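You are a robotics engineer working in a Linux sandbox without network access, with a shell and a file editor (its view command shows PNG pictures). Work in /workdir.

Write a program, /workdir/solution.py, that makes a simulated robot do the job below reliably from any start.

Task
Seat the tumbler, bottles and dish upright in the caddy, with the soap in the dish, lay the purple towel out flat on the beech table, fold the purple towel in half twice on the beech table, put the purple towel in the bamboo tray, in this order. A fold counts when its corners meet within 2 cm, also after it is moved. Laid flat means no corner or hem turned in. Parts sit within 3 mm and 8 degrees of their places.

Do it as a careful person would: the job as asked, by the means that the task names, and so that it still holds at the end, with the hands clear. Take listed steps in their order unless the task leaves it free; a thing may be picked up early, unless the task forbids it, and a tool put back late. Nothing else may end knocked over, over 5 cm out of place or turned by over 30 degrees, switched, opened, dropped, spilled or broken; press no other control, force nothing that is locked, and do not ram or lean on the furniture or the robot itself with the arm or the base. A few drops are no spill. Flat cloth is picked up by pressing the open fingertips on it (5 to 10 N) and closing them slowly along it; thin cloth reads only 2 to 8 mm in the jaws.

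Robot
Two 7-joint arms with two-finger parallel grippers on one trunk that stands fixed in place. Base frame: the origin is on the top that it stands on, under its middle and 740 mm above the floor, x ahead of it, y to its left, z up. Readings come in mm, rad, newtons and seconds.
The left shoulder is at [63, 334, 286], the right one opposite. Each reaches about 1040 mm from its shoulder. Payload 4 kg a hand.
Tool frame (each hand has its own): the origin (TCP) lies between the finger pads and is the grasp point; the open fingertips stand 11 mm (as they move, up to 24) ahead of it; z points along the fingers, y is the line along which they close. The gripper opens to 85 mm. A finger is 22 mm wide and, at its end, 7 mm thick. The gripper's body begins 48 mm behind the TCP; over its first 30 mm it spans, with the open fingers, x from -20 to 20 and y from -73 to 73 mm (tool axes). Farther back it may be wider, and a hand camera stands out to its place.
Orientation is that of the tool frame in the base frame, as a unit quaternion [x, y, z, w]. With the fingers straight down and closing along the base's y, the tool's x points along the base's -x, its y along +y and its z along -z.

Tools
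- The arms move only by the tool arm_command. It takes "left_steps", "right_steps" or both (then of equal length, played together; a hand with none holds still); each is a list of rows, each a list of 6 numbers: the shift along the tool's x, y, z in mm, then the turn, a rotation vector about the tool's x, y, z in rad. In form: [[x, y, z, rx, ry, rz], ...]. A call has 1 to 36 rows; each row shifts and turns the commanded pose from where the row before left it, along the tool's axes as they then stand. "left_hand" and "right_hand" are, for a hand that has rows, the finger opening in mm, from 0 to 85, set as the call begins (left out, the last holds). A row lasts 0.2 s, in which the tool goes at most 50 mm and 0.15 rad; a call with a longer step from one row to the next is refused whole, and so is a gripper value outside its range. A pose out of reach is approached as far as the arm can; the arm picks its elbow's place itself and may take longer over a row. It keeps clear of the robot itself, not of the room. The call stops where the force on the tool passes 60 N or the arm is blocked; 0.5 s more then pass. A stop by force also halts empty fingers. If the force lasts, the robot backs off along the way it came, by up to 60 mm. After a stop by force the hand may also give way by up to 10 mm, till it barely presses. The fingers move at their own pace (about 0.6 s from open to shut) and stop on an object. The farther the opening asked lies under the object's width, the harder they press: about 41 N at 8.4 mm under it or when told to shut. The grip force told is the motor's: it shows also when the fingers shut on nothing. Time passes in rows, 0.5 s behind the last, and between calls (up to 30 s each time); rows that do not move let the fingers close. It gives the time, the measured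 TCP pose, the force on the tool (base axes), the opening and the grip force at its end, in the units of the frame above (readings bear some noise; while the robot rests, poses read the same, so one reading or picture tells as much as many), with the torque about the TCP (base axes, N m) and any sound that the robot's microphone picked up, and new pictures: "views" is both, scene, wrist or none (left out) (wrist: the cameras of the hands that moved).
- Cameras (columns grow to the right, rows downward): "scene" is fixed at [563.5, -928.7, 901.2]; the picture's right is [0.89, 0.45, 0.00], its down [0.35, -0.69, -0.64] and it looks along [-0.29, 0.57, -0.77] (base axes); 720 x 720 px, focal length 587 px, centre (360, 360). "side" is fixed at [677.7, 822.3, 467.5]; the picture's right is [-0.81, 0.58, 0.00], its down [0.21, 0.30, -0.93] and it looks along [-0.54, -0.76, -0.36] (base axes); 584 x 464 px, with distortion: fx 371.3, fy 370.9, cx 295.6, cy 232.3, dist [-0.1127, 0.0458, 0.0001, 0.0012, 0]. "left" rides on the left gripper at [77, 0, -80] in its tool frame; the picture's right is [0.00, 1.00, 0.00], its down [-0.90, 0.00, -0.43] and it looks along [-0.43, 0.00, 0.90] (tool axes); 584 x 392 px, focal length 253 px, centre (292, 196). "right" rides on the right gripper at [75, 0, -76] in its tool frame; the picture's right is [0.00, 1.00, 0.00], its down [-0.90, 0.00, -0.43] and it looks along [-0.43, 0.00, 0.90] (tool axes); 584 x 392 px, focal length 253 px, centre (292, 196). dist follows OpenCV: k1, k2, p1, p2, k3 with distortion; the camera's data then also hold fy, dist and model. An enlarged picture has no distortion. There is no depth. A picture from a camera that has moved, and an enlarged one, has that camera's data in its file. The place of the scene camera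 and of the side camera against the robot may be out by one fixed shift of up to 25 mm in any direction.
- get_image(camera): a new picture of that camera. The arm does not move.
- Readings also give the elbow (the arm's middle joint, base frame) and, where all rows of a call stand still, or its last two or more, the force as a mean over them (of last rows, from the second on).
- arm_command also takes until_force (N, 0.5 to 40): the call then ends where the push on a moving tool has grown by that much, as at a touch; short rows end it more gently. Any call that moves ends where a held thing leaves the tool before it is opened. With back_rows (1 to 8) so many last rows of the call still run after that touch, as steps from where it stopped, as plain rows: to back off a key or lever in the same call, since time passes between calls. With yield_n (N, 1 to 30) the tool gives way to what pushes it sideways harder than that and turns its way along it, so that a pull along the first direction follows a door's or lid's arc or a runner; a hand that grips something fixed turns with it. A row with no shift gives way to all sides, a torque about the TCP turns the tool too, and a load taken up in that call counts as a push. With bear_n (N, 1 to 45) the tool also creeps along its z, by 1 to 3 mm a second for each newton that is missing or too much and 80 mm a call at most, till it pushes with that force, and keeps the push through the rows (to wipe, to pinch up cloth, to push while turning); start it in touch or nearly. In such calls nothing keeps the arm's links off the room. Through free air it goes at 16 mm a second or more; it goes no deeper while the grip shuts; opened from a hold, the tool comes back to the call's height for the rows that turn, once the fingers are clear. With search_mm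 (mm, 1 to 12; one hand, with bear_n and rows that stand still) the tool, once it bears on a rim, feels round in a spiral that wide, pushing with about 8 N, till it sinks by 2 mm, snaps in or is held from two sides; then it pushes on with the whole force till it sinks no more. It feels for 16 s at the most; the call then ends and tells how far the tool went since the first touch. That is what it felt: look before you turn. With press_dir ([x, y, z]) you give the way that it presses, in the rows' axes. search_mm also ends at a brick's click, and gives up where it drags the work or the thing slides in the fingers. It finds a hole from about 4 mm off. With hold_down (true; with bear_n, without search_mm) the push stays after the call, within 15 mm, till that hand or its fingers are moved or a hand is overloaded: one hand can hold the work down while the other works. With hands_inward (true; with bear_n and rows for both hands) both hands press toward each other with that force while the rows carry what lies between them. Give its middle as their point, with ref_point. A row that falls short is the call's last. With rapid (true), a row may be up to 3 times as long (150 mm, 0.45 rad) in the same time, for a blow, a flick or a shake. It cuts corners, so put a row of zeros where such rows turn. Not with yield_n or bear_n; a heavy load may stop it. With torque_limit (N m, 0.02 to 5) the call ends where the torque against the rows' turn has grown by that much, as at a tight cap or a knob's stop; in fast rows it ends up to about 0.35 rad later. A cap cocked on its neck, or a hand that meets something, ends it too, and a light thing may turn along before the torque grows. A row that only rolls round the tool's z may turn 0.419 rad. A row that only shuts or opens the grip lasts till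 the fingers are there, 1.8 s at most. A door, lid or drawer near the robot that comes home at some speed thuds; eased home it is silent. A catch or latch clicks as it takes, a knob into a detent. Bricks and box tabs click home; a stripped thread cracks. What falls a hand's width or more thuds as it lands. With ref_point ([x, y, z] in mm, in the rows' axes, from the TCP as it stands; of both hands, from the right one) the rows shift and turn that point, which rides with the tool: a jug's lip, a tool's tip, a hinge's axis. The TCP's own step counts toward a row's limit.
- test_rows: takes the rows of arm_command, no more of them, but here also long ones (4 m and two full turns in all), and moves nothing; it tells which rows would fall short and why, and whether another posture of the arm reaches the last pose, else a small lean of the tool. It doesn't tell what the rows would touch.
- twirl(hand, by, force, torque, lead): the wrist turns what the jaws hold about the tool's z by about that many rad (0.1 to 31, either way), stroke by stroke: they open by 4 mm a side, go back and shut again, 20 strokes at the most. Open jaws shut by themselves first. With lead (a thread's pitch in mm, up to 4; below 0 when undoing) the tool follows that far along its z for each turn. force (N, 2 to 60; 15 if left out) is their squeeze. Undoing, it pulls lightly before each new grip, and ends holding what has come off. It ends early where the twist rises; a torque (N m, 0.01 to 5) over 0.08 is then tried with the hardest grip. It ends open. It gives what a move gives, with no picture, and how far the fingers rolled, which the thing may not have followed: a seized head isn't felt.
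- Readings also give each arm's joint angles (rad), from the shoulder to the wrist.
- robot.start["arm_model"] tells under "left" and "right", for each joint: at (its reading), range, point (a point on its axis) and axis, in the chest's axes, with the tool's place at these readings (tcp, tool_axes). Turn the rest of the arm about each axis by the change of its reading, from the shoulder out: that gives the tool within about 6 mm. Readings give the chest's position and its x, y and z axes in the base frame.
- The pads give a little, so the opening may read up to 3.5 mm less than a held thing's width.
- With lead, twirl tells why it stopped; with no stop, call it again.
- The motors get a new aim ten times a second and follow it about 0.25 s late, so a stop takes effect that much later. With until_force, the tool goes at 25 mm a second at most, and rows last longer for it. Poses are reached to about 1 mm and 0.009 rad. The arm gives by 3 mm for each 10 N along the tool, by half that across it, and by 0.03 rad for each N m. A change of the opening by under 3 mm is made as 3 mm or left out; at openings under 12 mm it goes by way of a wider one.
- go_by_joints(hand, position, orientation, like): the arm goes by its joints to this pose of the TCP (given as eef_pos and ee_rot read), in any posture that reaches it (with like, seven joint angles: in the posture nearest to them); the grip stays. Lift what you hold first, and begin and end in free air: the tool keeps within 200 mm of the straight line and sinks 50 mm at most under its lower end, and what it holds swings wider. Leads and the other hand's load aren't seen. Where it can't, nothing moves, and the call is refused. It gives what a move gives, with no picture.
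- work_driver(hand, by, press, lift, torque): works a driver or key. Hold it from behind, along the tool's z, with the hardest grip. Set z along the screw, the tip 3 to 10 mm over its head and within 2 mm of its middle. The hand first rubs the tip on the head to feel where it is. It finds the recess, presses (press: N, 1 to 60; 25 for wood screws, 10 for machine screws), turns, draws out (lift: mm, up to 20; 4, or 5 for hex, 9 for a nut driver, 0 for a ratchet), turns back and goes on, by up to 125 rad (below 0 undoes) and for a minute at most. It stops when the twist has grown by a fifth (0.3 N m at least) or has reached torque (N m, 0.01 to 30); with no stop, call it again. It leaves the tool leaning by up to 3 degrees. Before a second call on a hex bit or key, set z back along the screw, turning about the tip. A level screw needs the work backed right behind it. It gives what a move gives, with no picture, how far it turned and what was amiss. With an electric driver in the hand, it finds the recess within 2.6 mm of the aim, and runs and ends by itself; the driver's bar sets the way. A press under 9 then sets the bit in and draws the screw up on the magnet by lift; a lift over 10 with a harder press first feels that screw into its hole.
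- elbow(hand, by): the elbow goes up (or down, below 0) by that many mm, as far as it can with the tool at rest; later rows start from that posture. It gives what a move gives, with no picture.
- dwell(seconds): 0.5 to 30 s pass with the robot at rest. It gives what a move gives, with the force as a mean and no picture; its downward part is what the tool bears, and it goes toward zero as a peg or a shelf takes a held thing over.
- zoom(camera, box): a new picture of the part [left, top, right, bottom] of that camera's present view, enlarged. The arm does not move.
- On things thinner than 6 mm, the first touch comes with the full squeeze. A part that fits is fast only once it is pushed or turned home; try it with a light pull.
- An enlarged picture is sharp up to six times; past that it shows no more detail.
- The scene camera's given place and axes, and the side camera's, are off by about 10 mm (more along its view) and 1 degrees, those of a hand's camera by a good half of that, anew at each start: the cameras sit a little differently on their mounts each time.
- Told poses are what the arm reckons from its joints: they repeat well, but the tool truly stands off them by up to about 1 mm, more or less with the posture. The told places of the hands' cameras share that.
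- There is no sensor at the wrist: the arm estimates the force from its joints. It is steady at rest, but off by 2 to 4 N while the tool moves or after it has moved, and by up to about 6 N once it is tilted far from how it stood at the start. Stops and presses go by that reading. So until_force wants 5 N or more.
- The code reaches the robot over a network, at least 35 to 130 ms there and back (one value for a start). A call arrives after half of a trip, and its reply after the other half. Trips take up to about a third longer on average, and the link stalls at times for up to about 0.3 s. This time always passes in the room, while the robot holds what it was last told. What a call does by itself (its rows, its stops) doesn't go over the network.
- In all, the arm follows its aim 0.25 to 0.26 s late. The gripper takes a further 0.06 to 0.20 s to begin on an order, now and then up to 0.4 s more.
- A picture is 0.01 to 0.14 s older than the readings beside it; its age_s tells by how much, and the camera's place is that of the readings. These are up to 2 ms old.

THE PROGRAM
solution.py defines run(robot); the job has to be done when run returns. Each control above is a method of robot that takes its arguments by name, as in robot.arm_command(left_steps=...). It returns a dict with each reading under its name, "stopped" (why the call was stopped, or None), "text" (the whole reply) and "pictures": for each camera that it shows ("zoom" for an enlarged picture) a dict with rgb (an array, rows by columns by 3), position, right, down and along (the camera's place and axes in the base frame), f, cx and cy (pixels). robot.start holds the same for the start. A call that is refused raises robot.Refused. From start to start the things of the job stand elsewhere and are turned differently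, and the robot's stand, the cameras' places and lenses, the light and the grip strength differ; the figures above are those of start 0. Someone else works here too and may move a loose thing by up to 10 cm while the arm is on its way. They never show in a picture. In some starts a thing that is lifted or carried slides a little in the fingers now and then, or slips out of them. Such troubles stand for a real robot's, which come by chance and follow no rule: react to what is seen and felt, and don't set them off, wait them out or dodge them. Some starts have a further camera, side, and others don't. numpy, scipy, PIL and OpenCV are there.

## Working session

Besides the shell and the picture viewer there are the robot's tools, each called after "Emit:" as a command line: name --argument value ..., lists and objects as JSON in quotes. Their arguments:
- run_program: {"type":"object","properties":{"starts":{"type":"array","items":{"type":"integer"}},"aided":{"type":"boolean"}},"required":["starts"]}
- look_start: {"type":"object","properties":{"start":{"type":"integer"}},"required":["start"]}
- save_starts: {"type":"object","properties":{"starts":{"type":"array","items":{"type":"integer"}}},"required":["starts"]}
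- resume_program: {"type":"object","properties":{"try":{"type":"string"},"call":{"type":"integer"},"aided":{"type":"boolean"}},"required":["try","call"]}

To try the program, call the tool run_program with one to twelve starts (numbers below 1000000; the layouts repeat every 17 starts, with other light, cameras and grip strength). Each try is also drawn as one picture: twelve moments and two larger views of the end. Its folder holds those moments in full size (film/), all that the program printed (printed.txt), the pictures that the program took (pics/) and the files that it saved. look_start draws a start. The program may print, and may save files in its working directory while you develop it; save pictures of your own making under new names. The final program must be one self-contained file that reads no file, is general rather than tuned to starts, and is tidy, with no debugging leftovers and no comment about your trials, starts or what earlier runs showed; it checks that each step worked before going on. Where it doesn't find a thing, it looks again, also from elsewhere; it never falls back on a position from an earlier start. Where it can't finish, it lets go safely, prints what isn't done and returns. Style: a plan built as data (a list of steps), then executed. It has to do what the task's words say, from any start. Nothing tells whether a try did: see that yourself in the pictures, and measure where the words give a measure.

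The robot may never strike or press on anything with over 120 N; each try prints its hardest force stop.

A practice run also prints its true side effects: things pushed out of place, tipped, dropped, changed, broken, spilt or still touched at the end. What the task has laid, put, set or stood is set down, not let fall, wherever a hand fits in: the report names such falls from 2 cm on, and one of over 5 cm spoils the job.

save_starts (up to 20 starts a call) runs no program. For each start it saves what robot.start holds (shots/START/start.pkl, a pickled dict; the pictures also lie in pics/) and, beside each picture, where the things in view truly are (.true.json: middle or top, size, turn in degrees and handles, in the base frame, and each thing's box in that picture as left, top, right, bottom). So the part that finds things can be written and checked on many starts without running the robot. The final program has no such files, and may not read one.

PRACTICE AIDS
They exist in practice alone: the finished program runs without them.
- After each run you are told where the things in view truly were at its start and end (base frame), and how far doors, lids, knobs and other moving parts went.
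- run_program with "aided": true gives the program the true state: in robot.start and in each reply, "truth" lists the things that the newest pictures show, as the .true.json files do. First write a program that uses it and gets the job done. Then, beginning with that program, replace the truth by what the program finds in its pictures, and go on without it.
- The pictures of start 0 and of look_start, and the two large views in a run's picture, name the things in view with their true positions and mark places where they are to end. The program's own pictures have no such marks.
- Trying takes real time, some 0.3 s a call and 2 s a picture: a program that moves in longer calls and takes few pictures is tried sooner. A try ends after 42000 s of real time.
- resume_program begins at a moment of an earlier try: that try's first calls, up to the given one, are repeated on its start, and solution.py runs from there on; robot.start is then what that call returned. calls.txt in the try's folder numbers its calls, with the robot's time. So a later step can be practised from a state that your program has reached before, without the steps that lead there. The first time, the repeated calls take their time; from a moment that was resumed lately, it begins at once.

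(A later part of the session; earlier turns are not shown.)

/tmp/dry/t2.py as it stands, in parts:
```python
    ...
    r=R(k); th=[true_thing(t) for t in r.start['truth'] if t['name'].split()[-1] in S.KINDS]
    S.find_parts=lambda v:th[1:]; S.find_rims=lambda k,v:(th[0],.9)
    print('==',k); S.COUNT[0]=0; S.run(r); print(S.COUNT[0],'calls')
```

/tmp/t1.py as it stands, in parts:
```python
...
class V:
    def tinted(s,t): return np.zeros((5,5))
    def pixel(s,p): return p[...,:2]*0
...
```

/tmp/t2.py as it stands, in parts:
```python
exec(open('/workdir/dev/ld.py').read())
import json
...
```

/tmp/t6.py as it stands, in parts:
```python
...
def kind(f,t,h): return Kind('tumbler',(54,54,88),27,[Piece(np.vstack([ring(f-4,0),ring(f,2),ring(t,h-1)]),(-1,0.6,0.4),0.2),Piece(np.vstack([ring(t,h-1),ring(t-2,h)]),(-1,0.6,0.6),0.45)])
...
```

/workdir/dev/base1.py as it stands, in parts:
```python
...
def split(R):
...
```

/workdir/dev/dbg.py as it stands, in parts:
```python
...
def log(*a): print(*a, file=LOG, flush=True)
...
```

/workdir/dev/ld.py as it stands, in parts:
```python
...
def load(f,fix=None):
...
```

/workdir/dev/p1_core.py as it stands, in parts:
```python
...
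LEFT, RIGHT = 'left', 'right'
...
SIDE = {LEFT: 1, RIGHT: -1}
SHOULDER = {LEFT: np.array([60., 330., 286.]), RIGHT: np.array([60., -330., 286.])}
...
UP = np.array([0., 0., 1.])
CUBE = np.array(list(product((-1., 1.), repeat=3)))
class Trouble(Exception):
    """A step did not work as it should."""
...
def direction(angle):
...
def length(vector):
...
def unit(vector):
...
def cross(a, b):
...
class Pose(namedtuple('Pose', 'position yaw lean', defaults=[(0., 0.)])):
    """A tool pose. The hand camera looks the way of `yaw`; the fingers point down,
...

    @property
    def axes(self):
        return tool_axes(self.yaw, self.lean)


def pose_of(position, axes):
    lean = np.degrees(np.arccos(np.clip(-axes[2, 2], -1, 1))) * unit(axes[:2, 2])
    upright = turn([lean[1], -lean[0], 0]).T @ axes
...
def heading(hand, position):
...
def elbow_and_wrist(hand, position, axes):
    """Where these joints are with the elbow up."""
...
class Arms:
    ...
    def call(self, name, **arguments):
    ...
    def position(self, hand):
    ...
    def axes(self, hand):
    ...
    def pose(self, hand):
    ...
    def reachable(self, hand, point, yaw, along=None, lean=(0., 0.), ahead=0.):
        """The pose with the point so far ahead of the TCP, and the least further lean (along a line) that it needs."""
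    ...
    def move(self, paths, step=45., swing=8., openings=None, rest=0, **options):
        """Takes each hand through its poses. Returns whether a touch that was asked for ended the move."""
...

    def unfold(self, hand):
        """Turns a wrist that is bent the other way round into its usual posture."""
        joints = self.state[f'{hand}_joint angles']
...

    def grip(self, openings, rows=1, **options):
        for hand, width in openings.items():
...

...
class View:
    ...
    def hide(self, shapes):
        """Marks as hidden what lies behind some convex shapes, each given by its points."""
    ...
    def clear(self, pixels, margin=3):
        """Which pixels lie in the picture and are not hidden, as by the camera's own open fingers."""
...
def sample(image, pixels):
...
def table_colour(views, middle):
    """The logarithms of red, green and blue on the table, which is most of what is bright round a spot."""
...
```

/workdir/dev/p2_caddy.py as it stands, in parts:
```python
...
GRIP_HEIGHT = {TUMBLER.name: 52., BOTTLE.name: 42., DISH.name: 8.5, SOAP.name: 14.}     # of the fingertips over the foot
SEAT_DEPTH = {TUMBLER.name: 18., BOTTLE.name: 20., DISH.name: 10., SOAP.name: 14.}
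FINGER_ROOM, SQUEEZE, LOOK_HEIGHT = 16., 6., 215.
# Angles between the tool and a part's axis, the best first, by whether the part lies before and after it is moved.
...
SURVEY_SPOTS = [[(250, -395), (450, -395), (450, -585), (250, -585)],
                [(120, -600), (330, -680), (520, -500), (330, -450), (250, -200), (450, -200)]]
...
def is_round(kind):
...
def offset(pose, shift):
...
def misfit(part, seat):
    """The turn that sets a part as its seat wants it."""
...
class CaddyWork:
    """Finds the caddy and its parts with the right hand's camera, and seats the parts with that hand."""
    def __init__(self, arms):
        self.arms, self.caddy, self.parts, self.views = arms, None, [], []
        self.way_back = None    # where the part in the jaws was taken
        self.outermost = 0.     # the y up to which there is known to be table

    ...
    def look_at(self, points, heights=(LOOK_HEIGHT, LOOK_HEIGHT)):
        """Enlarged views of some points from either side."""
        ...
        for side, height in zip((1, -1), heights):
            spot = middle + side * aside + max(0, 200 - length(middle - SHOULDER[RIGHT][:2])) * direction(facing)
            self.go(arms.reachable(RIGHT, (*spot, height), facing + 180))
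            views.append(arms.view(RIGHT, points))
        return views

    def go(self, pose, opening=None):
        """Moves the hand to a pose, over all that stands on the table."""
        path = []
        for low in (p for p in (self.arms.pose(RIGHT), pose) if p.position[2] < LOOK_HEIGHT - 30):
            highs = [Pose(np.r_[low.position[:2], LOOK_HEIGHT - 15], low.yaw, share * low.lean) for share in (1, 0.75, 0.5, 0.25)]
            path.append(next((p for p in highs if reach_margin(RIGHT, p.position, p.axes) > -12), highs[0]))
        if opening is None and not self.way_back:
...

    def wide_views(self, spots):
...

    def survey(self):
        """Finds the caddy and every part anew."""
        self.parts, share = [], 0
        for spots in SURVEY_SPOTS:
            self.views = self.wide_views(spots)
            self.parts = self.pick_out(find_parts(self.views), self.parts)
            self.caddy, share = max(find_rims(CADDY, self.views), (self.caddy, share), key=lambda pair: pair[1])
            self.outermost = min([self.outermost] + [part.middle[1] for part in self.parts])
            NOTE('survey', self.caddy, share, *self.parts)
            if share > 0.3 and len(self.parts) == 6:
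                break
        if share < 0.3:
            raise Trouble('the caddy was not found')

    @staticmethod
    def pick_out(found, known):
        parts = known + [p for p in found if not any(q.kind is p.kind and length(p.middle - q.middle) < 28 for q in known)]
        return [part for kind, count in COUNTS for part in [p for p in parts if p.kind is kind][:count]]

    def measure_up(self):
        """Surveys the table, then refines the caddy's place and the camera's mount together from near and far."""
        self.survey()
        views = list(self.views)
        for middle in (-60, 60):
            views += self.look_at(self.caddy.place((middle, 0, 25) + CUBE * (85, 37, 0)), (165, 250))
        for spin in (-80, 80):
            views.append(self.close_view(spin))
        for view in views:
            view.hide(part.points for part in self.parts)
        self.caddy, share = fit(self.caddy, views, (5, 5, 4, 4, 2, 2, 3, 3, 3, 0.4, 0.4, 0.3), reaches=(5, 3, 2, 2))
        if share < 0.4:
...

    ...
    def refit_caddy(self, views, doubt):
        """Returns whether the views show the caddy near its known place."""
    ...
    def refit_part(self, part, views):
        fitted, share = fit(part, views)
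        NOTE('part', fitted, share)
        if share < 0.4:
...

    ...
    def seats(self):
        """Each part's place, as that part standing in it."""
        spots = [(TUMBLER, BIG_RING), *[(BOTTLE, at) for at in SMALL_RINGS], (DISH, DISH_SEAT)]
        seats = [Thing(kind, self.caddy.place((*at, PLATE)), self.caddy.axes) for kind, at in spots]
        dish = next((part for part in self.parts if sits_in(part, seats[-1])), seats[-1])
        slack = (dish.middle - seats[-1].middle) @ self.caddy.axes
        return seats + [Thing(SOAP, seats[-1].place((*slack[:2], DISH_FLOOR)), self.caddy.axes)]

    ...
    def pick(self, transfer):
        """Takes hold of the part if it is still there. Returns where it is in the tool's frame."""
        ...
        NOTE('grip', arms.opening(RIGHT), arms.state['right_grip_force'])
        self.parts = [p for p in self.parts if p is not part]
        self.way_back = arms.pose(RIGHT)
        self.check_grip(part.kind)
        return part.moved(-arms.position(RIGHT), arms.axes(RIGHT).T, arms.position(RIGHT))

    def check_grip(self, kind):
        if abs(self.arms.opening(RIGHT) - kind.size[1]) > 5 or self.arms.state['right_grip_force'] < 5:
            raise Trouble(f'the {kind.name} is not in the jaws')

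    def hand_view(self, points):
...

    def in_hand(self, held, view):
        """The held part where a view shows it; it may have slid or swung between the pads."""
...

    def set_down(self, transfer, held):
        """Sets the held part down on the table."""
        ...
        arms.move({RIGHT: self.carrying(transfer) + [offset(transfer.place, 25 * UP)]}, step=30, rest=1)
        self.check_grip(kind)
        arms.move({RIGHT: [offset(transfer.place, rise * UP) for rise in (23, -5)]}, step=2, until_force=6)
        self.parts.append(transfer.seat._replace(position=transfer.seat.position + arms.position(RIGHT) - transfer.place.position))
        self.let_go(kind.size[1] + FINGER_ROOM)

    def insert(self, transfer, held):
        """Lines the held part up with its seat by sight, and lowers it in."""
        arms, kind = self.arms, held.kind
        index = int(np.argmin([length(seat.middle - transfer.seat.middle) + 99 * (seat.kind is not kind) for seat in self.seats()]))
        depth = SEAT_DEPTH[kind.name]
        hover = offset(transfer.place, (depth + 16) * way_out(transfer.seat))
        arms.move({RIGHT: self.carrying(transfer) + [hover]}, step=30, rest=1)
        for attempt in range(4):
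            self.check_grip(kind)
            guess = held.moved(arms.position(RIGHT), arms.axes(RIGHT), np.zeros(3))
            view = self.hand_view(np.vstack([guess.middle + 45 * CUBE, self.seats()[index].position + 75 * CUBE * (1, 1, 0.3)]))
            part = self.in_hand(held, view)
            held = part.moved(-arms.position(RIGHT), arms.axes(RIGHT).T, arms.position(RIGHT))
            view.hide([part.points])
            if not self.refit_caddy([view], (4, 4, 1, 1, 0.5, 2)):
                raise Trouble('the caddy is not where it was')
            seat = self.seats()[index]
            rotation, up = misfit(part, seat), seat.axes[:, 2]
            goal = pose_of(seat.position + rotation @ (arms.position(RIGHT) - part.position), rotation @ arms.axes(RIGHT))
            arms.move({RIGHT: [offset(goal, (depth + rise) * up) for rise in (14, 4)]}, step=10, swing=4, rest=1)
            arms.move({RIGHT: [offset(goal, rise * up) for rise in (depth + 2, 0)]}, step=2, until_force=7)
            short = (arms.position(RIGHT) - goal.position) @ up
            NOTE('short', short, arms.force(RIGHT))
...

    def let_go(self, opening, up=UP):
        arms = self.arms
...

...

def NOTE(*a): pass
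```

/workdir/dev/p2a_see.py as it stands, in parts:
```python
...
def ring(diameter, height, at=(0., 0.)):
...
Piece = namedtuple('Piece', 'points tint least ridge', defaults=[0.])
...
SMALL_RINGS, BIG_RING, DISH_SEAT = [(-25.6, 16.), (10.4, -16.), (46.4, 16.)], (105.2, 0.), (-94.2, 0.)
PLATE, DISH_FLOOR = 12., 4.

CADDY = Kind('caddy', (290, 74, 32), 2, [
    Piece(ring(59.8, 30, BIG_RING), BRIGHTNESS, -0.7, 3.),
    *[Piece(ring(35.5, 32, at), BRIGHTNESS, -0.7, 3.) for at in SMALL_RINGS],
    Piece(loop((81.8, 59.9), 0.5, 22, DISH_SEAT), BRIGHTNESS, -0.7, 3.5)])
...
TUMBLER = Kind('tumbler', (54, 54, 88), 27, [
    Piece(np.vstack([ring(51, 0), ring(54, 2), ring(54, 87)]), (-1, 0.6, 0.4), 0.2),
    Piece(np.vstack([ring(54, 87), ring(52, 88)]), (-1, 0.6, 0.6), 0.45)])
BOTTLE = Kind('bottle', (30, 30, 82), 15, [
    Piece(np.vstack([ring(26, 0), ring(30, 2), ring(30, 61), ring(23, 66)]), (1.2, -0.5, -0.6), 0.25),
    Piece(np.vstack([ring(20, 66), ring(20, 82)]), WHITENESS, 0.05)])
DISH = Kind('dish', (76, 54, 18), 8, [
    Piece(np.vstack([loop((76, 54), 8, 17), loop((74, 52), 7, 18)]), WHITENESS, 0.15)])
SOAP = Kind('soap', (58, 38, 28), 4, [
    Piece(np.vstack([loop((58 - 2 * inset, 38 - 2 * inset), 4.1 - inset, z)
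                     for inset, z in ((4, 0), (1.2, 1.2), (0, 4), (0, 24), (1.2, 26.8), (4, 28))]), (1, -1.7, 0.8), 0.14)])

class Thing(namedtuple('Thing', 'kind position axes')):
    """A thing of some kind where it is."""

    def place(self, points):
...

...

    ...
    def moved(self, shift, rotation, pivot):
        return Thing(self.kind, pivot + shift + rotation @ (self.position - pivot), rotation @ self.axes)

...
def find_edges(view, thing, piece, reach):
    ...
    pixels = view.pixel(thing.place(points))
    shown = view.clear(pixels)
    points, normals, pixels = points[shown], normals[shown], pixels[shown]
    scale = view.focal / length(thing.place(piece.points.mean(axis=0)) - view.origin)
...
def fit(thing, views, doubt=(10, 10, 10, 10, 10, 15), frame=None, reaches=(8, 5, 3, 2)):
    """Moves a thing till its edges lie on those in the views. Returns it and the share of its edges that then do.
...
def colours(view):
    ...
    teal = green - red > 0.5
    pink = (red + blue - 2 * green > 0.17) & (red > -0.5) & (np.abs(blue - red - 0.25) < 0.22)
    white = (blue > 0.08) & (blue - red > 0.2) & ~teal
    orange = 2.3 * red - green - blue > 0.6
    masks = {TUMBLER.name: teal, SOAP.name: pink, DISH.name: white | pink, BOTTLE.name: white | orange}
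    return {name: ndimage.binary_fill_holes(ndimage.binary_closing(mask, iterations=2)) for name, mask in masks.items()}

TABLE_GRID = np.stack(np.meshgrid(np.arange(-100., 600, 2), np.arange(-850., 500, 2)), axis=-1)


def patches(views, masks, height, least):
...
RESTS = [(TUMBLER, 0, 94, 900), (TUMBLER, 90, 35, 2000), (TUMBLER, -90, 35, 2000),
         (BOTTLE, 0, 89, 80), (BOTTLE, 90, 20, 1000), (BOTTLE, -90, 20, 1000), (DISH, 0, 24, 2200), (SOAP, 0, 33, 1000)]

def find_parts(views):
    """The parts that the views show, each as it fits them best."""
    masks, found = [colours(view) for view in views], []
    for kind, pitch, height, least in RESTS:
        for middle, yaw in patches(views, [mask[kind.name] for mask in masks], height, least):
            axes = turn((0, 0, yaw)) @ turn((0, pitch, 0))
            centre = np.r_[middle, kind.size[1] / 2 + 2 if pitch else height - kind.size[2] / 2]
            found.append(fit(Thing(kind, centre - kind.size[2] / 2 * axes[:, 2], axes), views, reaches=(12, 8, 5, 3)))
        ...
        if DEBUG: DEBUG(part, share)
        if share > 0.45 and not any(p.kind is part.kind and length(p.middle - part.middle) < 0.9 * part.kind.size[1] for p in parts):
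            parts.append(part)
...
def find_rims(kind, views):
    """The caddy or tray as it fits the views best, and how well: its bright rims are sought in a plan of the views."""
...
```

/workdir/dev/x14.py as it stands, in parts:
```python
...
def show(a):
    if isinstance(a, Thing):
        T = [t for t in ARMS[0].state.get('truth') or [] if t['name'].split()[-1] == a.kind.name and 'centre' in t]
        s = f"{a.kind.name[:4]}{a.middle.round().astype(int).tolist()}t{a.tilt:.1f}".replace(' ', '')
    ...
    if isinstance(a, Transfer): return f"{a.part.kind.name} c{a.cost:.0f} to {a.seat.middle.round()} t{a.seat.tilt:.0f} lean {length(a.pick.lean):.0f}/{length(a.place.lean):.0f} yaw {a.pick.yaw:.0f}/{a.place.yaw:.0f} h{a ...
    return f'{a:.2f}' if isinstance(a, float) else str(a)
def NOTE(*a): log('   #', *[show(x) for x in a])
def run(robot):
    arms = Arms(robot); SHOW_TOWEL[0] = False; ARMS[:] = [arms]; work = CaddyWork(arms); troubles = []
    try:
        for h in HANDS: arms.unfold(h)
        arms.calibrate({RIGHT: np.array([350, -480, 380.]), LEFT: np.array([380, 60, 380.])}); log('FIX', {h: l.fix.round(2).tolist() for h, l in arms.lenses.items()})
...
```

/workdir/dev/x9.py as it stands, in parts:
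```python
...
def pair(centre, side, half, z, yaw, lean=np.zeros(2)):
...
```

```bash
cd /workdir && python - <<'EOF'
def edit(f):
    global s,F
    s=open(f).read(); F=f
def rep(a,b):
    global s
    assert s.count(a)==1,(s.count(a),a)
    s=s.replace(a,b); open(F,'w').write(s)
def cut(a,b,new):
    global s
    i=s.index(a); j=s.index(b,i); s=s[:i]+new+s[j:]; open(F,'w').write(s)
edit('dev/p2a_see.py')
rep("""    Piece(np.vstack([ring(51, 0), ring(54, 2), ring(54, 87)]), (-1, 0.6, 0.4), 0.2),
    Piece(np.vstack([ring(54, 87), ring(52, 88)]), (-1, 0.6, 0.6), 0.45)])""","""    Piece(np.vstack([ring(51, 0), ring(54, 2), ring(54, 86.5)]), (-1, 0.6, 0.4), 0.2),
    Piece(ring(48, 87), (0, -0.6, -0.4), 0.3)])""")
rep("PLATE, DISH_FLOOR = 12., 4.","PLATE, DISH_FLOOR = 12., 5.")
rep("""class Thing(namedtuple('Thing', 'kind position axes')):
    \"\"\"A thing of some kind where it is.\"\"\"
""","""class Thing(namedtuple('Thing', 'kind position axes sunk', defaults=[-1.])):
    \"\"\"A thing of some kind where it is; up to the height `sunk` it is hidden in a seat.\"\"\"
""")
rep("""    @property
    def middle(self):""","""    @property
    def showing(self):
        points = np.vstack([piece.points for piece in self.kind.pieces])
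        return self.place(np.maximum(points, (-np.inf, -np.inf, self.sunk)))

    @property
    def middle(self):""")
rep("        return Thing(self.kind, pivot + shift + rotation @ (self.position - pivot), rotation @ self.axes)",
    "        return self._replace(position=pivot + shift + rotation @ (self.position - pivot), axes=rotation @ self.axes)")
rep("    shown = view.clear(pixels)\n","    shown = view.clear(pixels) & (points[:, 2] > thing.sunk)\n")
edit('dev/p1_core.py')
cut("    def unfold(self, hand):","    def grip(self, openings",'''    def straighten(self, hand):
        """Brings an arm that hangs free back into its usual posture if its joints have wandered from that."""
        joints, here = np.array(self.state[f'{hand}_joint angles']), self.pose(hand)
        flipped = joints[5] < 0 or abs(joints[4]) > 2.2
        if flipped:
            here = Pose(np.r_[here.position[:2], max(here.position[2], 320.)], heading(hand, here.position) + 180)
            joints[4:] = 0., 1.5, 0.
        if flipped or abs(joints[2]) > 0.85:
            elbow, wrist = elbow_and_wrist(hand, here.position, here.axes)
            upper, fore = unit(elbow - SHOULDER[hand]), unit(wrist - elbow)
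            facing = heading(hand, wrist)
            joints[:4] = -SIDE[hand] * np.radians(facing), np.arcsin(upper[:2] @ direction(facing)), 0., np.arccos(upper @ fore)
            self.call('go_by_joints', hand=hand, position=here.position.tolist(),
                      orientation=Rotation.from_matrix(here.axes).as_quat().tolist(), like=joints.tolist())

''')
edit('dev/p2_caddy.py')
rep("SEAT_DEPTH = {TUMBLER.name: 18., BOTTLE.name: 20., DISH.name: 10., SOAP.name: 14.}","SEAT_DEPTH = {TUMBLER.name: 18., BOTTLE.name: 20., DISH.name: 10., SOAP.name: 13.}")
rep("""            spot = middle + side * aside + max(0, 200 - length(middle - SHOULDER[RIGHT][:2])) * direction(facing)
            self.go(arms.reachable(RIGHT, (*spot, height), facing + 180))
""","""            spot = middle + side * aside + max(0, 220 - length(middle - SHOULDER[RIGHT][:2])) * direction(facing)
            inward = SHOULDER[RIGHT][:2] - spot
            self.go(arms.reachable(RIGHT, (*spot, height), facing + 180, lean=max(0, 320 - length(inward)) / 5 * unit(inward)))
""")
rep("""        path = []
        for low in""","""        path = []
        if self.arms.position(RIGHT)[2] > LOOK_HEIGHT - 10 and not self.way_back:
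            self.arms.straighten(RIGHT)
        for low in""")
cut("    def survey(self):","    @staticmethod\n    def pick_out",'''    def survey(self):
        """Finds the caddy and every part anew."""
        self.parts, share = [], 0
        for spots in SURVEY_SPOTS:
            self.views = self.wide_views(spots)
            found, known = find_parts(self.views), self.caddy
            for view in self.views:
                view.hide(part.showing for part in found + self.filled)
            caddies = [find_rims(CADDY, self.views)] + ([fit(known, self.views, (4, 4, 1, 1, 1, 2))] if known else [])
            self.caddy, share = max(caddies + [(known, share)], key=lambda pair: pair[1])
            if share > 0.3 and known:
                self.check_seats(self.look_at(self.caddy.middle + self.caddy.axes @ np.diag((150, 45, 45)) @ CUBE.T.copy().T.T).T if False else None)
            self.parts = self.pick_out(found, self.parts)
            self.outermost = min([self.outermost] + [part.middle[1] for part in self.parts])
            NOTE('survey', self.caddy, share, *self.parts)
            if share > 0.3 and len(self.parts) == 6:
                break
        if share < 0.3:
            raise Trouble('the caddy was not found')

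''')
cut("    def survey(self):","    @staticmethod\n    def pick_out",'''    def survey(self):
        """Finds the caddy, the parts that sit in it and the loose parts anew."""
        found, share = [], 0
        for spots in SURVEY_SPOTS:
            self.views = self.wide_views(spots)
            found += find_parts(self.views)
            for view in self.views:
                view.hide(part.showing for part in found + [p for p in self.parts if p.sunk > 0])
            caddies = [fit(self.caddy, self.views, (4, 4, 1, 1, 1, 2)), (self.caddy, share)] if self.caddy else []
            self.caddy, share = max(caddies + [find_rims(CADDY, self.views)], key=lambda pair: pair[1])
            self.parts = self.pick_out(found, self.in_seats() if self.touched and share > 0.3 else [])
            self.outermost = min([self.outermost] + [part.middle[1] for part in self.parts])
            NOTE('survey', self.caddy, share, *self.parts)
            if share > 0.3 and len(self.parts) == 6:
                break
        if share < 0.3:
            self.caddy = None
            raise Trouble('the caddy was not found')

    def in_seats(self):
        """The parts that a close look shows in or on their seats."""
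        views = self.look_at(self.caddy.place((0, 0, 55) + CUBE * (145, 37, 50)), (260, 260))
        fits = [fit(seat, views, (3, 3, 5, 4, 4, 4)) for seat in self.seats()]
        NOTE('seats', *[x for pair in fits for x in pair])
        return [part for part, share in fits if share > 0.45]

''')
rep("""        parts = known + [p for p in found if not any(q.kind is p.kind and length(p.middle - q.middle) < 28 for q in known)]
""","""        \"\"\"As many parts of each kind as there are to be, the known ones first, none of them twice.\"\"\"
        parts = list(known)
        for part in found:
            if not any(p.kind is part.kind and length(p.middle - part.middle) < 28 for p in parts):
                parts.append(part)
""")
rep("""        self.way_back = None    # where the part in the jaws was taken
""","""        self.touched = False    # whether any part has been taken up yet
        self.way_back = None    # where the part in the jaws was taken
""")
rep("""        for view in views:
            view.hide(part.points for part in self.parts)
        self.caddy, share""","""        for view in views:
            view.hide(part.showing for part in self.parts)
        self.caddy, share""")
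rep("""        for view in views:
            view.hide(part.points for part in self.parts)
        caddy, share""","""        for view in views:
            view.hide(part.showing for part in self.parts)
        caddy, share""")
rep("""        fitted, share = fit(part, views)
""","""        fitted, share = fit(part, views) if part.sunk < 0 else fit(part, views, (3, 3, 5, 4, 4, 4))
        if fitted.tilt < 3.5 and part.sunk < 0:
            level = Rotation.align_vectors([UP], [fitted.axes[:, 2]])[0].as_matrix()
            fitted, share = fit(fitted.moved(0, level, fitted.middle), views, (3, 3, 3, 0, 0, 3), reaches=(3, 2))
""")
rep("""        seats = [Thing(kind, self.caddy.place((*at, PLATE)), self.caddy.axes) for kind, at in spots]""",
    """        seats = [Thing(kind, self.caddy.place((*at, PLATE)), self.caddy.axes, SEAT_DEPTH[kind.name] + 3) for kind, at in spots]""")
rep("""DISH_FLOOR)), self.caddy.axes)]""","""DISH_FLOOR)), self.caddy.axes, SEAT_DEPTH[SOAP.name] + 3)]""")
cut("        self.parts = [p for p in self.parts if p is not part]\n        self.way_back","    def check_grip",'''        self.parts = [p for p in self.parts if p is not part]
        self.way_back, self.touched = arms.pose(RIGHT), True
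        self.check_grip(part.kind)
        held = part.moved(pick.position - arms.position(RIGHT), np.eye(3), pick.position).moved(-pick.position, pick.axes.T, pick.position)
        return held._replace(position=held.position - (0, held.middle[1], 0), sunk=-1.)

''')
cut("    def in_hand(self, held, view):","    def set_down","")
cut("        for attempt in range(4):","    def let_go",'''        self.check_grip(kind)
        view = self.hand_view(self.caddy.points)
        view.hide([held.moved(arms.position(RIGHT), arms.axes(RIGHT), np.zeros(3)).points])
        if not self.refit_caddy([view], (2, 2, 0.5, 0.5, 0.3, 1)):
            raise Trouble('the caddy is not where it was')
        seat, part = self.seats()[index], held.moved(arms.position(RIGHT), arms.axes(RIGHT), np.zeros(3))
        rotation, up = misfit(part, seat), seat.axes[:, 2]
        goal = pose_of(seat.position + rotation @ (arms.position(RIGHT) - part.position), rotation @ arms.axes(RIGHT))
        goal = SPOIL(goal, up)
        arms.move({RIGHT: offset(goal, (depth + 8) * up)}, step=5, swing=4, rest=1)
        NOTE('entry', (arms.position(RIGHT) - goal.position) @ seat.axes, held.moved(arms.position(RIGHT), arms.axes(RIGHT), np.zeros(3)))
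        arms.move({RIGHT: [offset(goal, rise * up) for rise in (depth + 5, 0)]}, step=2, until_force=6)
        NOTE('short', (arms.position(RIGHT) - goal.position) @ seat.axes)
        if (arms.position(RIGHT) - goal.position) @ up > 0.45 * depth:
            reply = arms.call('arm_command', right_steps=[[0.] * 6], bear_n=8, search_mm=6, press_dir=(-up @ arms.axes(RIGHT)).tolist())
            NOTE('searched', (arms.position(RIGHT) - goal.position) @ seat.axes, reply['text'][:330].replace('\\n', ' '))
            if is_round(kind) and (arms.position(RIGHT) - goal.position) @ up > 0.5 * depth:
                arms.move({RIGHT: offset(goal, (depth + 16) * up)}, step=15)
                raise Trouble(f'the {kind.name} does not go into its seat')
        self.let_go(kind.size[1] + FINGER_ROOM - 4, up)
        self.parts.append(seat)
        views = self.look_at(seat.position + 80 * CUBE * (1, 1, 0.5) + 40 * UP)
        self.refit_part(seat, views)
        self.refit_caddy(views, (4, 4, 1, 1, 0.5, 2))

''')
rep("def NOTE(*a): pass","def NOTE(*a): pass\ndef SPOIL(goal, up): return goal")
edit('dev/x14.py')
rep("arms.unfold(h)","arms.straighten(h)")
rep("def run(robot):","""N = [0]
def SPOIL(goal, up):
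    N[0] += 1
    if (N[0] + ODD[0]) % 2 or N[0] > 6: return goal
    d = 4 * unit(np.cross(goal.axes[:, 1], up)) * (1 if N[0] % 4 < 2 else -1); log('   # SPOIL', d); return offset(goal, d)
ODD = [0]
def run(robot):
    ODD[0] = int(robot.start['truth'][1]['centre'][0]) % 2""")
rep("return f'{a:.2f}' if","return str(a.round(1)) if isinstance(a, np.ndarray) else f'{a:.2f}' if")
EOF
cat dev/p1_core.py dev/p2a_see.py dev/p2_caddy.py dev/dbg.py dev/x14.py > solution.py; cd /tmp/dry && (timeout 100 python -u t2.py 12 0 11 15 2>&1 | cut -c1-220 | grep -v -E 'calls|arn|ret|return' | tr '\n' ' '); grep -A12 FAIL log.txt | head -30; cd /workdir; sed -n '/def pick(self/,/def check_grip/p' dev/p2_caddy.py
```

```text
== 12 seated 6 t 99 [] == 0 seated 6 t 88 [] == 11 seated 6 t 108 [] == 15 seated 6 t 99 []     def pick(self, transfer):
        """Takes hold of the part if it is still there. Returns where it is in the tool's frame."""
        arms, part, pick = self.arms, transfer.part, transfer.pick
        width, out = part.kind.size[1], way_out(part)
        self.go(offset(pick, 55 * out), width + FINGER_ROOM)
        seen, share = fit(part, [self.hand_view(part.middle + 50 * CUBE)], (4, 4, 4, 2, 2, 3))
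        NOTE('above', seen, share)
        if share < 0.35 or length(seen.middle - part.middle) > 5:
            raise Trouble(f'the {part.kind.name} has been moved')
        arms.move({RIGHT: [offset(pick, 12 * out), pick]}, step=5, until_force=9)
        if length(arms.position(RIGHT) - pick.position) > 7:
            raise Trouble(f'the fingers met something beside the {part.kind.name}')
        arms.grip({RIGHT: width - SQUEEZE})
        NOTE('grip', arms.opening(RIGHT), arms.state['right_grip_force'])
        self.parts = [p for p in self.parts if p is not part]
        self.way_back, self.touched = arms.pose(RIGHT), True
        self.check_grip(part.kind)
        held = part.moved(pick.position - arms.position(RIGHT), np.eye(3), pick.position).moved(-pick.position, pick.axes.T, pick.position)
        return held._replace(position=held.position - (0, held.middle[1], 0), sunk=-1.)

    def check_grip(self, kind):
```

```bash
cd /workdir && cat > dev/ed.py <<'EOF'
def edit(f):
    global s,F
    s=open('/workdir/dev/'+f).read(); F='/workdir/dev/'+f
def rep(a,b):
    global s
    assert s.count(a)==1,(s.count(a),a)
    s=s.replace(a,b); open(F,'w').write(s)
def cut(a,b,new):
    global s
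    i=s.index(a); j=s.index(b,i); s=s[:i]+new+s[j:]; open(F,'w').write(s)
EOF
python - <<'EOF'
exec(open('/workdir/dev/ed.py').read())
edit('p2_caddy.py')
rep("part.moved(pick.position - arms.position(RIGHT), np.eye(3), pick.position).moved(-pick.position, pick.axes.T, pick.position)","part.moved(-arms.position(RIGHT), arms.axes(RIGHT).T, arms.position(RIGHT))")
rep("            found += find_parts(self.views)\n","            found += find_parts(self.views, (0, 18, 34) if self.touched else (0,))\n")
edit('p2a_see.py')
rep('''def find_parts(views):
    """The parts that the views show, each as it fits them best."""''','''def find_parts(views, rises):
    """The parts that the views show resting at these heights, each as it fits them best."""''')
rep("    for kind, pitch, height, least in RESTS:\n","    for (kind, pitch, height, least), rise in product(RESTS, rises):\n")
rep("for mask in masks], height, least):","for mask in masks], height + rise, least):")
rep("kind.size[1] / 2 + 2 if pitch else height - kind.size[2] / 2]","rise + (kind.size[1] / 2 + 2 if pitch else height - kind.size[2] / 2)]")
EOF
sed -i 's/S.find_parts=lambda v:/S.find_parts=lambda *v:/' /tmp/dry/t2.py
cat > /tmp/t7.py <<'EOF'
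exec(open('/workdir/dev/ld.py').read())
import time
exec(open('/workdir/dev/x14.py').read().split('def NOTE')[0].replace('ARMS[0].state.get','TR.get'))
for k,last in ((1,349),(0,241),(11,327),(10,346)):
    fs=[f for f in sorted(glob.glob(f'runs/014_start{k}/*wide_views.pkl'))]
    fs=fs[-10:-6] if k!=1 else fs[-10:-6]
    vs=[load(f,True) for f in fs]; TR={'truth':sum([v.truth for v in vs],[])}; t0=time.time()
    P=find_parts(vs,(0,18,34)); print(k,[os.path.basename(f)[:3] for f in fs],round(time.time()-t0,1),*[show(p) for p in P],sep='\n   ')
    for v in vs: v.hide(p.showing for p in P)
    c,s=find_rims(CADDY,vs); print(show(c),s)
    for v in vs: v.hidden[:]=0
    w=CaddyWork(None); w.caddy=c
    print([f'{s:.2f} '+show(p) for p,s in (fit(seat,vs,(3,3,5,4,4,4)) for seat in w.seats())])
EOF
python /tmp/t7.py
```

```text
1
   ['331', '333', '335', '337']
   5.9
   soap[181,-372,37]t9.5/0 e(-0.4,-0.0,0.5)y-0.1
   tumb[377,-408,62]t1.3/0 e(0.3,0.8,-0.2)
   bott[280,-404,59]t6.5/0 e(0.5,3.0,0.1)
   bott[253,-369,58]t4.5/0 e(1.8,-0.0,-1.2)
   dish[179,-372,25]t6.7/0 e(-1.5,0.2,-2.2)y-0.7
   bott[321,-385,58]t4.6/0 e(-0.6,-3.3,-0.7)
   soap[337,-68,33]t18.9/0 e(156.0,304.1,-3.8)y-67.5
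cadd[379,-417,17]t1.9/0 e(105.5,-27.9,-5.0)y56.1 0.048994974874371856
['0.00 tumb[453,-342,58]t1.9/0 e(75.6,67.3,-4.2)', '0.10 bott[350,-424,60]t1.0/0 e(28.3,-42.4,1.4)', '0.11 bott[397,-422,50]t2.4/0 e(74.9,-39.9,-9.5)', '0.06 bott[400,-372,53]t1.9/0 e(78.2,10.2,-5.7)', '0.00 dish[313,-484,21]t1.9/0 e(131.9,-111.6,-5.7)y55.1', '0.00 soap[313,-483,31]t1.9/0 e(131.6,-111.4,-5.7)y57.1']
0
   ['203', '205', '207', '209']
   6.9
   soap[185,-396,40]t20.8/0 e(0.4,-0.1,3.2)y-0.7
   tumb[206,-562,50]t0.3/0 e(-0.2,0.5,-0.1)
   dish[184,-396,26]t6.2/0 e(-0.4,-0.1,-1.1)y-0.6
   bott[292,-544,48]t0.2/0 e(0.4,0.1,0.7)
   bott[246,-361,59]t4.9/0 e(1.8,-2.3,0.1)
   bott[279,-483,47]t3.0/0 e(-1.6,1.1,0.3)
   soap[409,-121,39]t22.2/0 e(224.3,274.6,1.8)y-26.0
cadd[274,-367,21]t0.5/0 e(-0.3,0.2,-1.1)y-0.1 0.7928176795580111
['0.00 tumb[374,-335,62]t0.5/0 e(167.7,228.2,11.6)', '0.62 bott[245,-359,59]t0.7/0 e(1.0,0.1,0.2)', '0.10 bott[290,-380,54]t1.7/0 e(46.0,-20.7,-4.9)', '0.00 bott[313,-338,58]t0.5/0 e(68.8,21.5,-0.7)', '0.76 dish[184,-396,26]t5.4/0 e(-0.4,-0.1,-1.3)y-0.5', '1.00 soap[186,-396,38]t0.7/0 e(0.7,-0.1,0.8)y-0.2']
11
   ['229', '232', '267', '270']
   7.3
   soap[225,-320,34]t13.2/3 e(-0.7,-0.2,0.2)y-1.3
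   tumb[410,-395,64]t3.6/3 e(2.0,0.2,-0.4)
   dish[225,-321,23]t8.5/3 e(1.1,-0.7,-1.2)y0.2
   bott[299,-605,14]t86.5/90 e(0.9,-0.3,-0.7)
   bott[451,-537,46]t1.1/0 e(0.7,-0.8,-0.5)
   bott[312,-372,59]t2.4/3 e(-1.7,1.9,-1.5)
cadd[311,-357,20]t1.3/3 e(0.4,-0.4,-2.2)y0.5 0.746969696969697
['0.96 tumb[408,-398,63]t6.9/3 e(0.1,-2.6,-0.6)', '0.00 bott[293,-332,56]t1.3/3 e(-20.6,41.9,-4.0)', '0.75 bott[314,-374,59]t3.1/3 e(-0.4,0.3,-1.5)', '0.00 bott[360,-360,57]t1.3/3 e(45.9,14.4,-2.6)', '0.87 dish[225,-321,23]t4.7/3 e(0.9,-1.1,-0.9)y0.4', '1.00 soap[225,-319,31]t2.7/3 e(-0.8,0.9,-3.0)y0.9']
10
   ['203', '205', '261', '263']
   6.0
   tumb[480,-564,49]t0.8/0 e(0.2,0.0,-0.8)
   soap[188,-349,35]t6.7/6 e(-0.5,0.1,0.4)y-1.8
   bott[302,-633,41]t0.5/0 e(0.0,0.2,-0.4)
   bott[327,-326,56]t2.0/6 e(-0.1,2.2,0.8)
   dish[188,-351,26]t2.4/6 e(1.2,-0.1,0.8)y-0.2
   bott[291,-359,59]t3.1/6 e(-0.2,1.7,0.0)
   soap[370,-183,14]t42.9/6 e(181.3,165.8,-20.9)y20.2
cadd[281,-349,19]t5.1/6 e(-0.5,-0.4,-0.8)y0.5 0.7362637362637363
['0.07 tumb[383,-342,62]t6.9/0 e(-96.7,221.9,12.4)', '0.00 bott[256,-331,55]t5.1/6 e(-35.5,30.1,-3.3)', '0.74 bott[291,-360,59]t5.2/6 e(-0.0,0.6,-0.1)', '0.75 bott[327,-327,55]t5.4/6 e(-0.1,0.5,0.3)', '0.72 dish[188,-351,24]t0.5/6 e(0.7,0.2,-0.7)y0.5', '1.00 soap[189,-349,34]t5.3/6 e(-0.5,0.1,-0.8)y-0.1']
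```

```bash
cd /workdir && python - <<'EOF'
exec(open('/workdir/dev/ed.py').read())
edit('p2_caddy.py')
rep("fit(seat, views, (3, 3, 5, 4, 4, 4))","fit(seat, views, SEAT_DOUBT)")
rep("fit(part, views, (3, 3, 5, 4, 4, 4))","fit(part, views, SEAT_DOUBT)")
rep("FINGER_ROOM, SQUEEZE,","SEAT_DOUBT = (3, 3, 5, 2, 2, 3)\nFINGER_ROOM, SQUEEZE,")
edit('p2a_see.py')
cut("    masks = {TUMBLER.name: teal","\n\nTABLE_GRID",'''    filled = {name: ndimage.binary_fill_holes(ndimage.binary_closing(mask, iterations=2))
              for name, mask in ((TUMBLER.name, teal), (DISH.name, white), (BOTTLE.name, white | orange))}
    return filled | {SOAP.name: ndimage.binary_closing(pink, iterations=2)}
''')
EOF
sed -i 's/(3,3,5,4,4,4)/SEAT_DOUBT/' /tmp/t7.py; python /tmp/t7.py | grep -E 'soap|dish|^[0-9]' | cut -c1-400 | sed 's/.*\(.0\.[0-9][0-9] dish.*\)/\1/'
cat dev/p1_core.py dev/p2a_see.py dev/p2_caddy.py dev/dbg.py dev/x14.py > solution.py; cd /tmp/dry && (timeout 100 python -u t2.py 12 2>&1 | tail -2)
```

```text
1
   soap[181,-372,37]t9.5/0 e(-0.4,-0.0,0.5)y-0.1
   soap[337,-68,33]t18.9/0 e(156.0,304.1,-3.8)y-67.5
'0.00 dish[313,-484,21]t1.9/0 e(131.9,-111.6,-5.7)y55.1', '0.00 soap[313,-483,31]t1.9/0 e(131.6,-111.4,-5.7)y57.1']
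0
   soap[185,-396,40]t20.8/0 e(0.4,-0.1,3.2)y-0.7
   soap[409,-121,39]t22.2/0 e(224.3,274.6,1.8)y-26.0
'0.77 dish[184,-396,26]t3.3/0 e(-0.4,-0.5,-1.3)y-0.7', '1.00 soap[185,-396,37]t0.6/0 e(-0.0,0.1,0.2)y-0.9']
11
   soap[225,-320,34]t13.2/3 e(-0.7,-0.2,0.2)y-1.3
'0.89 dish[225,-321,23]t1.1/3 e(0.7,-1.4,-0.7)y0.1', '1.00 soap[225,-319,31]t2.0/3 e(-0.8,0.9,-3.1)y0.8']
10
   soap[188,-349,35]t6.7/6 e(-0.5,0.1,0.4)y-1.8
   soap[370,-183,14]t42.9/6 e(181.3,165.8,-20.9)y20.2
'0.67 dish[187,-351,23]t3.3/6 e(0.5,-0.0,-1.8)y0.3', '1.00 soap[189,-349,34]t5.2/6 e(-0.5,0.1,-0.8)y0.3']
seated 6 t 99 []
158 calls
```

```bash
cd /workdir && cat > /tmp/t8.py <<'EOF'
exec(open('/workdir/dev/ld.py').read())
for k,n,pts in ((1,(331,333,335,337),[(337,-68,33),(181,-372,51)]),(0,(203,205,207,209),[(409,-121,39),(185,-396,51)]),(10,(203,205,261,263),[(370,-183,14),(188,-349,48)])):
    for i in n:
        v=load(glob.glob(f'runs/014_start{k}/{i}*.pkl')[0],True)
        for p in pts:
            px=v.pixel(np.array(p,float))
            if v.clear(px): print(k,i,p,[round(float(sample(v.tinted(t),px[None])[0]),2) for t in np.eye(3)],end='; ')
        print()
EOF
python /tmp/t8.py; grep -n -A12 "def cloth_mask" dev/p3_towel.py
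```

```text
1 331 (337, -68, 33) [-0.31, -0.39, 0.08]; 1 331 (181, -372, 51) [0.02, -0.07, 0.21]; 
1 333 (337, -68, 33) [-0.36, -0.52, 0.07]; 1 333 (181, -372, 51) [0.14, 0.02, 0.28]; 

1 337 (181, -372, 51) [0.15, 0.03, 0.27]; 
0 203 (185, -396, 51) [0.1, 0.08, 0.3]; 

0 207 (409, -121, 39) [-0.38, -0.55, 0.06]; 0 207 (185, -396, 51) [0.1, 0.05, 0.29]; 
0 209 (409, -121, 39) [-0.44, -0.57, -0.01]; 0 209 (185, -396, 51) [0.02, -0.07, 0.18]; 
10 203 (370, -183, 14) [-0.45, -0.65, 0.02]; 10 203 (188, -349, 48) [0.16, 0.0, 0.24]; 
10 205 (370, -183, 14) [-0.39, -0.57, 0.08]; 10 205 (188, -349, 48) [0.11, -0.01, 0.25]; 
10 261 (370, -183, 14) [-0.49, -0.67, -0.0]; 10 261 (188, -349, 48) [0.17, 0.02, 0.25]; 
10 263 (370, -183, 14) [-0.53, -0.72, -0.05]; 
18:def cloth_mask(view):
19-    """The patch of purplish pixels that holds the most surely purple ones."""
20-    red, green, blue = view.logs()
21-    sure = ndimage.binary_opening((red + blue - 2 * green > 0.3) & (blue > red - 0.05), iterations=2)
22-    likely = ndimage.binary_opening((red + blue - 2 * green > 0.22) & (blue > green - 0.02) & (red > green + 0.03))
23-    labels, _ = ndimage.label(sure | likely)
24-    areas = np.bincount(labels[sure], minlength=1)
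25-    if areas.max() < 600:
26-        raise Trouble('the towel is not in view')
27-    return ndimage.binary_fill_holes(labels == areas.argmax())
28-
29-
30-def tip_ray(view, distance):
```

```bash
cd /workdir && python - <<'EOF'
exec(open('/workdir/dev/ed.py').read())
edit('p2a_see.py')
rep("(red > -0.5) & (np.abs(blue - red - 0.25) < 0.22)","(red > -0.32) & (np.abs(blue - red - 0.17) < 0.17)")
EOF
cat > /tmp/t9.py <<'EOF'
exec(open('/workdir/dev/ld.py').read())
exec(open('/workdir/dev/x14.py').read().split('def NOTE')[0].replace('ARMS[0].state.get','TR.get'))
for k in (0,1,3,4,10,11):
    vs=[load(f,True) for f in sorted(glob.glob(f'runs/014_start{k}/*wide_views.pkl'))[:4]]; TR={'truth':sum([v.truth for v in vs],[])}
    P=find_parts(vs,(0,)); print(k,len(P),*[show(p) for p in P if p.kind in (SOAP,DISH,TUMBLER)])
for k in range(12):
    vs=[load(f'runs/004_start{k}/r{i}.pkl') for i in range(4)]; col=table_colour(vs,np.array([350,-480.]))
    out=[]
    for v in vs:
        v.table_colour=col; t=[t for t in v.truth if t['name'].endswith('soap')]
        if t:
            px=v.pixel(np.array(t[0]['centre'])+(0,0,14))
            if v.clear(px): r,g,b=[float(sample(v.tinted(t),px[None])[0]) for t in np.eye(3)]; out.append(f'{r:.2f}/{b-r:.2f}/{r+b-2*g:.2f}')
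    print(k,*out)
EOF
python /tmp/t9.py; python /tmp/t7.py | grep '^   soap'
```

```text
0 6 dish[475,-509,16]t5.7/0 e(0.9,-0.3,0.7)y0.7 soap[357,-484,24]t13.2/0 e(0.1,-1.1,3.6)y-0.5 tumb[206,-563,50]t0.8/0 e(0.1,0.1,-0.2)
1 6 tumb[224,-599,46]t8.9/8 e(-1.0,0.4,-0.5) dish[470,-516,15]t2.5/0 e(-0.7,-0.4,-0.5)y-0.3 soap[378,-491,23]t7.0/0 e(-1.3,0.4,3.0)y-0.4
3 6 soap[529,-597,17]t0.8/9 e(-0.2,-1.3,1.1)y-2.7 dish[414,-574,14]t3.9/0 e(0.5,-0.1,-1.1)y-0.0 tumb[243,-521,50]t0.3/0 e(-0.0,-1.0,-0.3)
4 6 soap[85,-694,13]t3.9/0 e(-1.6,0.4,-0.9)y0.3 tumb[221,-568,51]t0.9/0 e(-0.4,0.2,0.5) dish[510,-589,12]t5.7/9 e(0.0,0.7,-2.0)y-0.7
10 6 dish[515,-462,15]t4.6/0 e(-0.6,0.0,0.2)y0.6 soap[365,-514,23]t3.9/0 e(-0.5,0.4,2.6)y-0.7 tumb[241,-472,49]t0.4/0 e(-0.8,0.5,-1.1)
11 7 soap[392,-485,22]t8.2/0 e(0.5,-0.5,2.2)y0.9 tumb[192,-601,45]t7.5/7 e(0.0,-1.9,-2.2) dish[533,-538,11]t6.7/7 e(1.2,1.4,-4.0)y-0.5 dish[353,-115,21]t26.9/7 e(-179.0,424.4,6.1)y85.3
0 0.09/0.18/0.26 0.10/0.21/0.24 0.04/0.14/0.34 0.10/0.17/0.28
1 0.20/0.12/0.38 0.19/0.13/0.37 -0.03/0.17/0.39 0.20/0.11/0.38
2 0.20/0.07/0.37 0.20/0.07/0.37 0.06/0.14/0.38 0.16/0.08/0.37
3 0.15/0.07/0.38 0.16/0.08/0.38 0.10/0.10/0.39 0.18/0.08/0.37
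4 0.14/0.22/0.39 0.17/0.25/0.38
5 0.19/0.11/0.36 0.19/0.10/0.37 0.08/0.14/0.39 0.21/0.10/0.38
6 0.23/0.06/0.40 0.18/0.07/0.39 0.06/0.13/0.38 0.11/0.08/0.38
7 0.16/0.10/0.34 0.14/0.12/0.35 0.06/0.16/0.37 0.22/0.13/0.34
8 0.14/0.06/0.39 0.23/0.06/0.38 0.21/0.07/0.38 0.19/0.08/0.38
9 0.22/0.10/0.37 0.22/0.09/0.37 0.04/0.12/0.37 0.24/0.07/0.37
10 0.25/0.09/0.37 0.18/0.09/0.37 0.10/0.15/0.37 0.15/0.12/0.37
11 0.23/0.11/0.39 0.18/0.12/0.38 0.17/0.18/0.38 0.20/0.11/0.39
   soap[181,-372,37]t9.5/0 e(-0.4,-0.0,0.5)y-0.1
   soap[185,-396,40]t20.7/0 e(0.4,-0.0,3.2)y-0.7
   soap[225,-320,34]t12.5/3 e(-0.7,-0.3,0.2)y-1.4
   soap[188,-349,35]t6.7/6 e(-0.5,0.1,0.4)y-1.7
```

```bash
cd /workdir && python - <<'EOF'
exec(open('/workdir/dev/ed.py').read())
edit('p2a_see.py')
rep("(np.abs(blue - red - 0.17) < 0.17)","(np.abs(blue - red - 0.13) < 0.21)")
rep("        if share > 0.45 and not any(","        if share > 0.45 and abs(part.tilt - 45) > 20 and not any(")
EOF
cat dev/p1_core.py dev/p2a_see.py dev/p2_caddy.py dev/dbg.py dev/x14.py > solution.py
```

```text
(no output)
```

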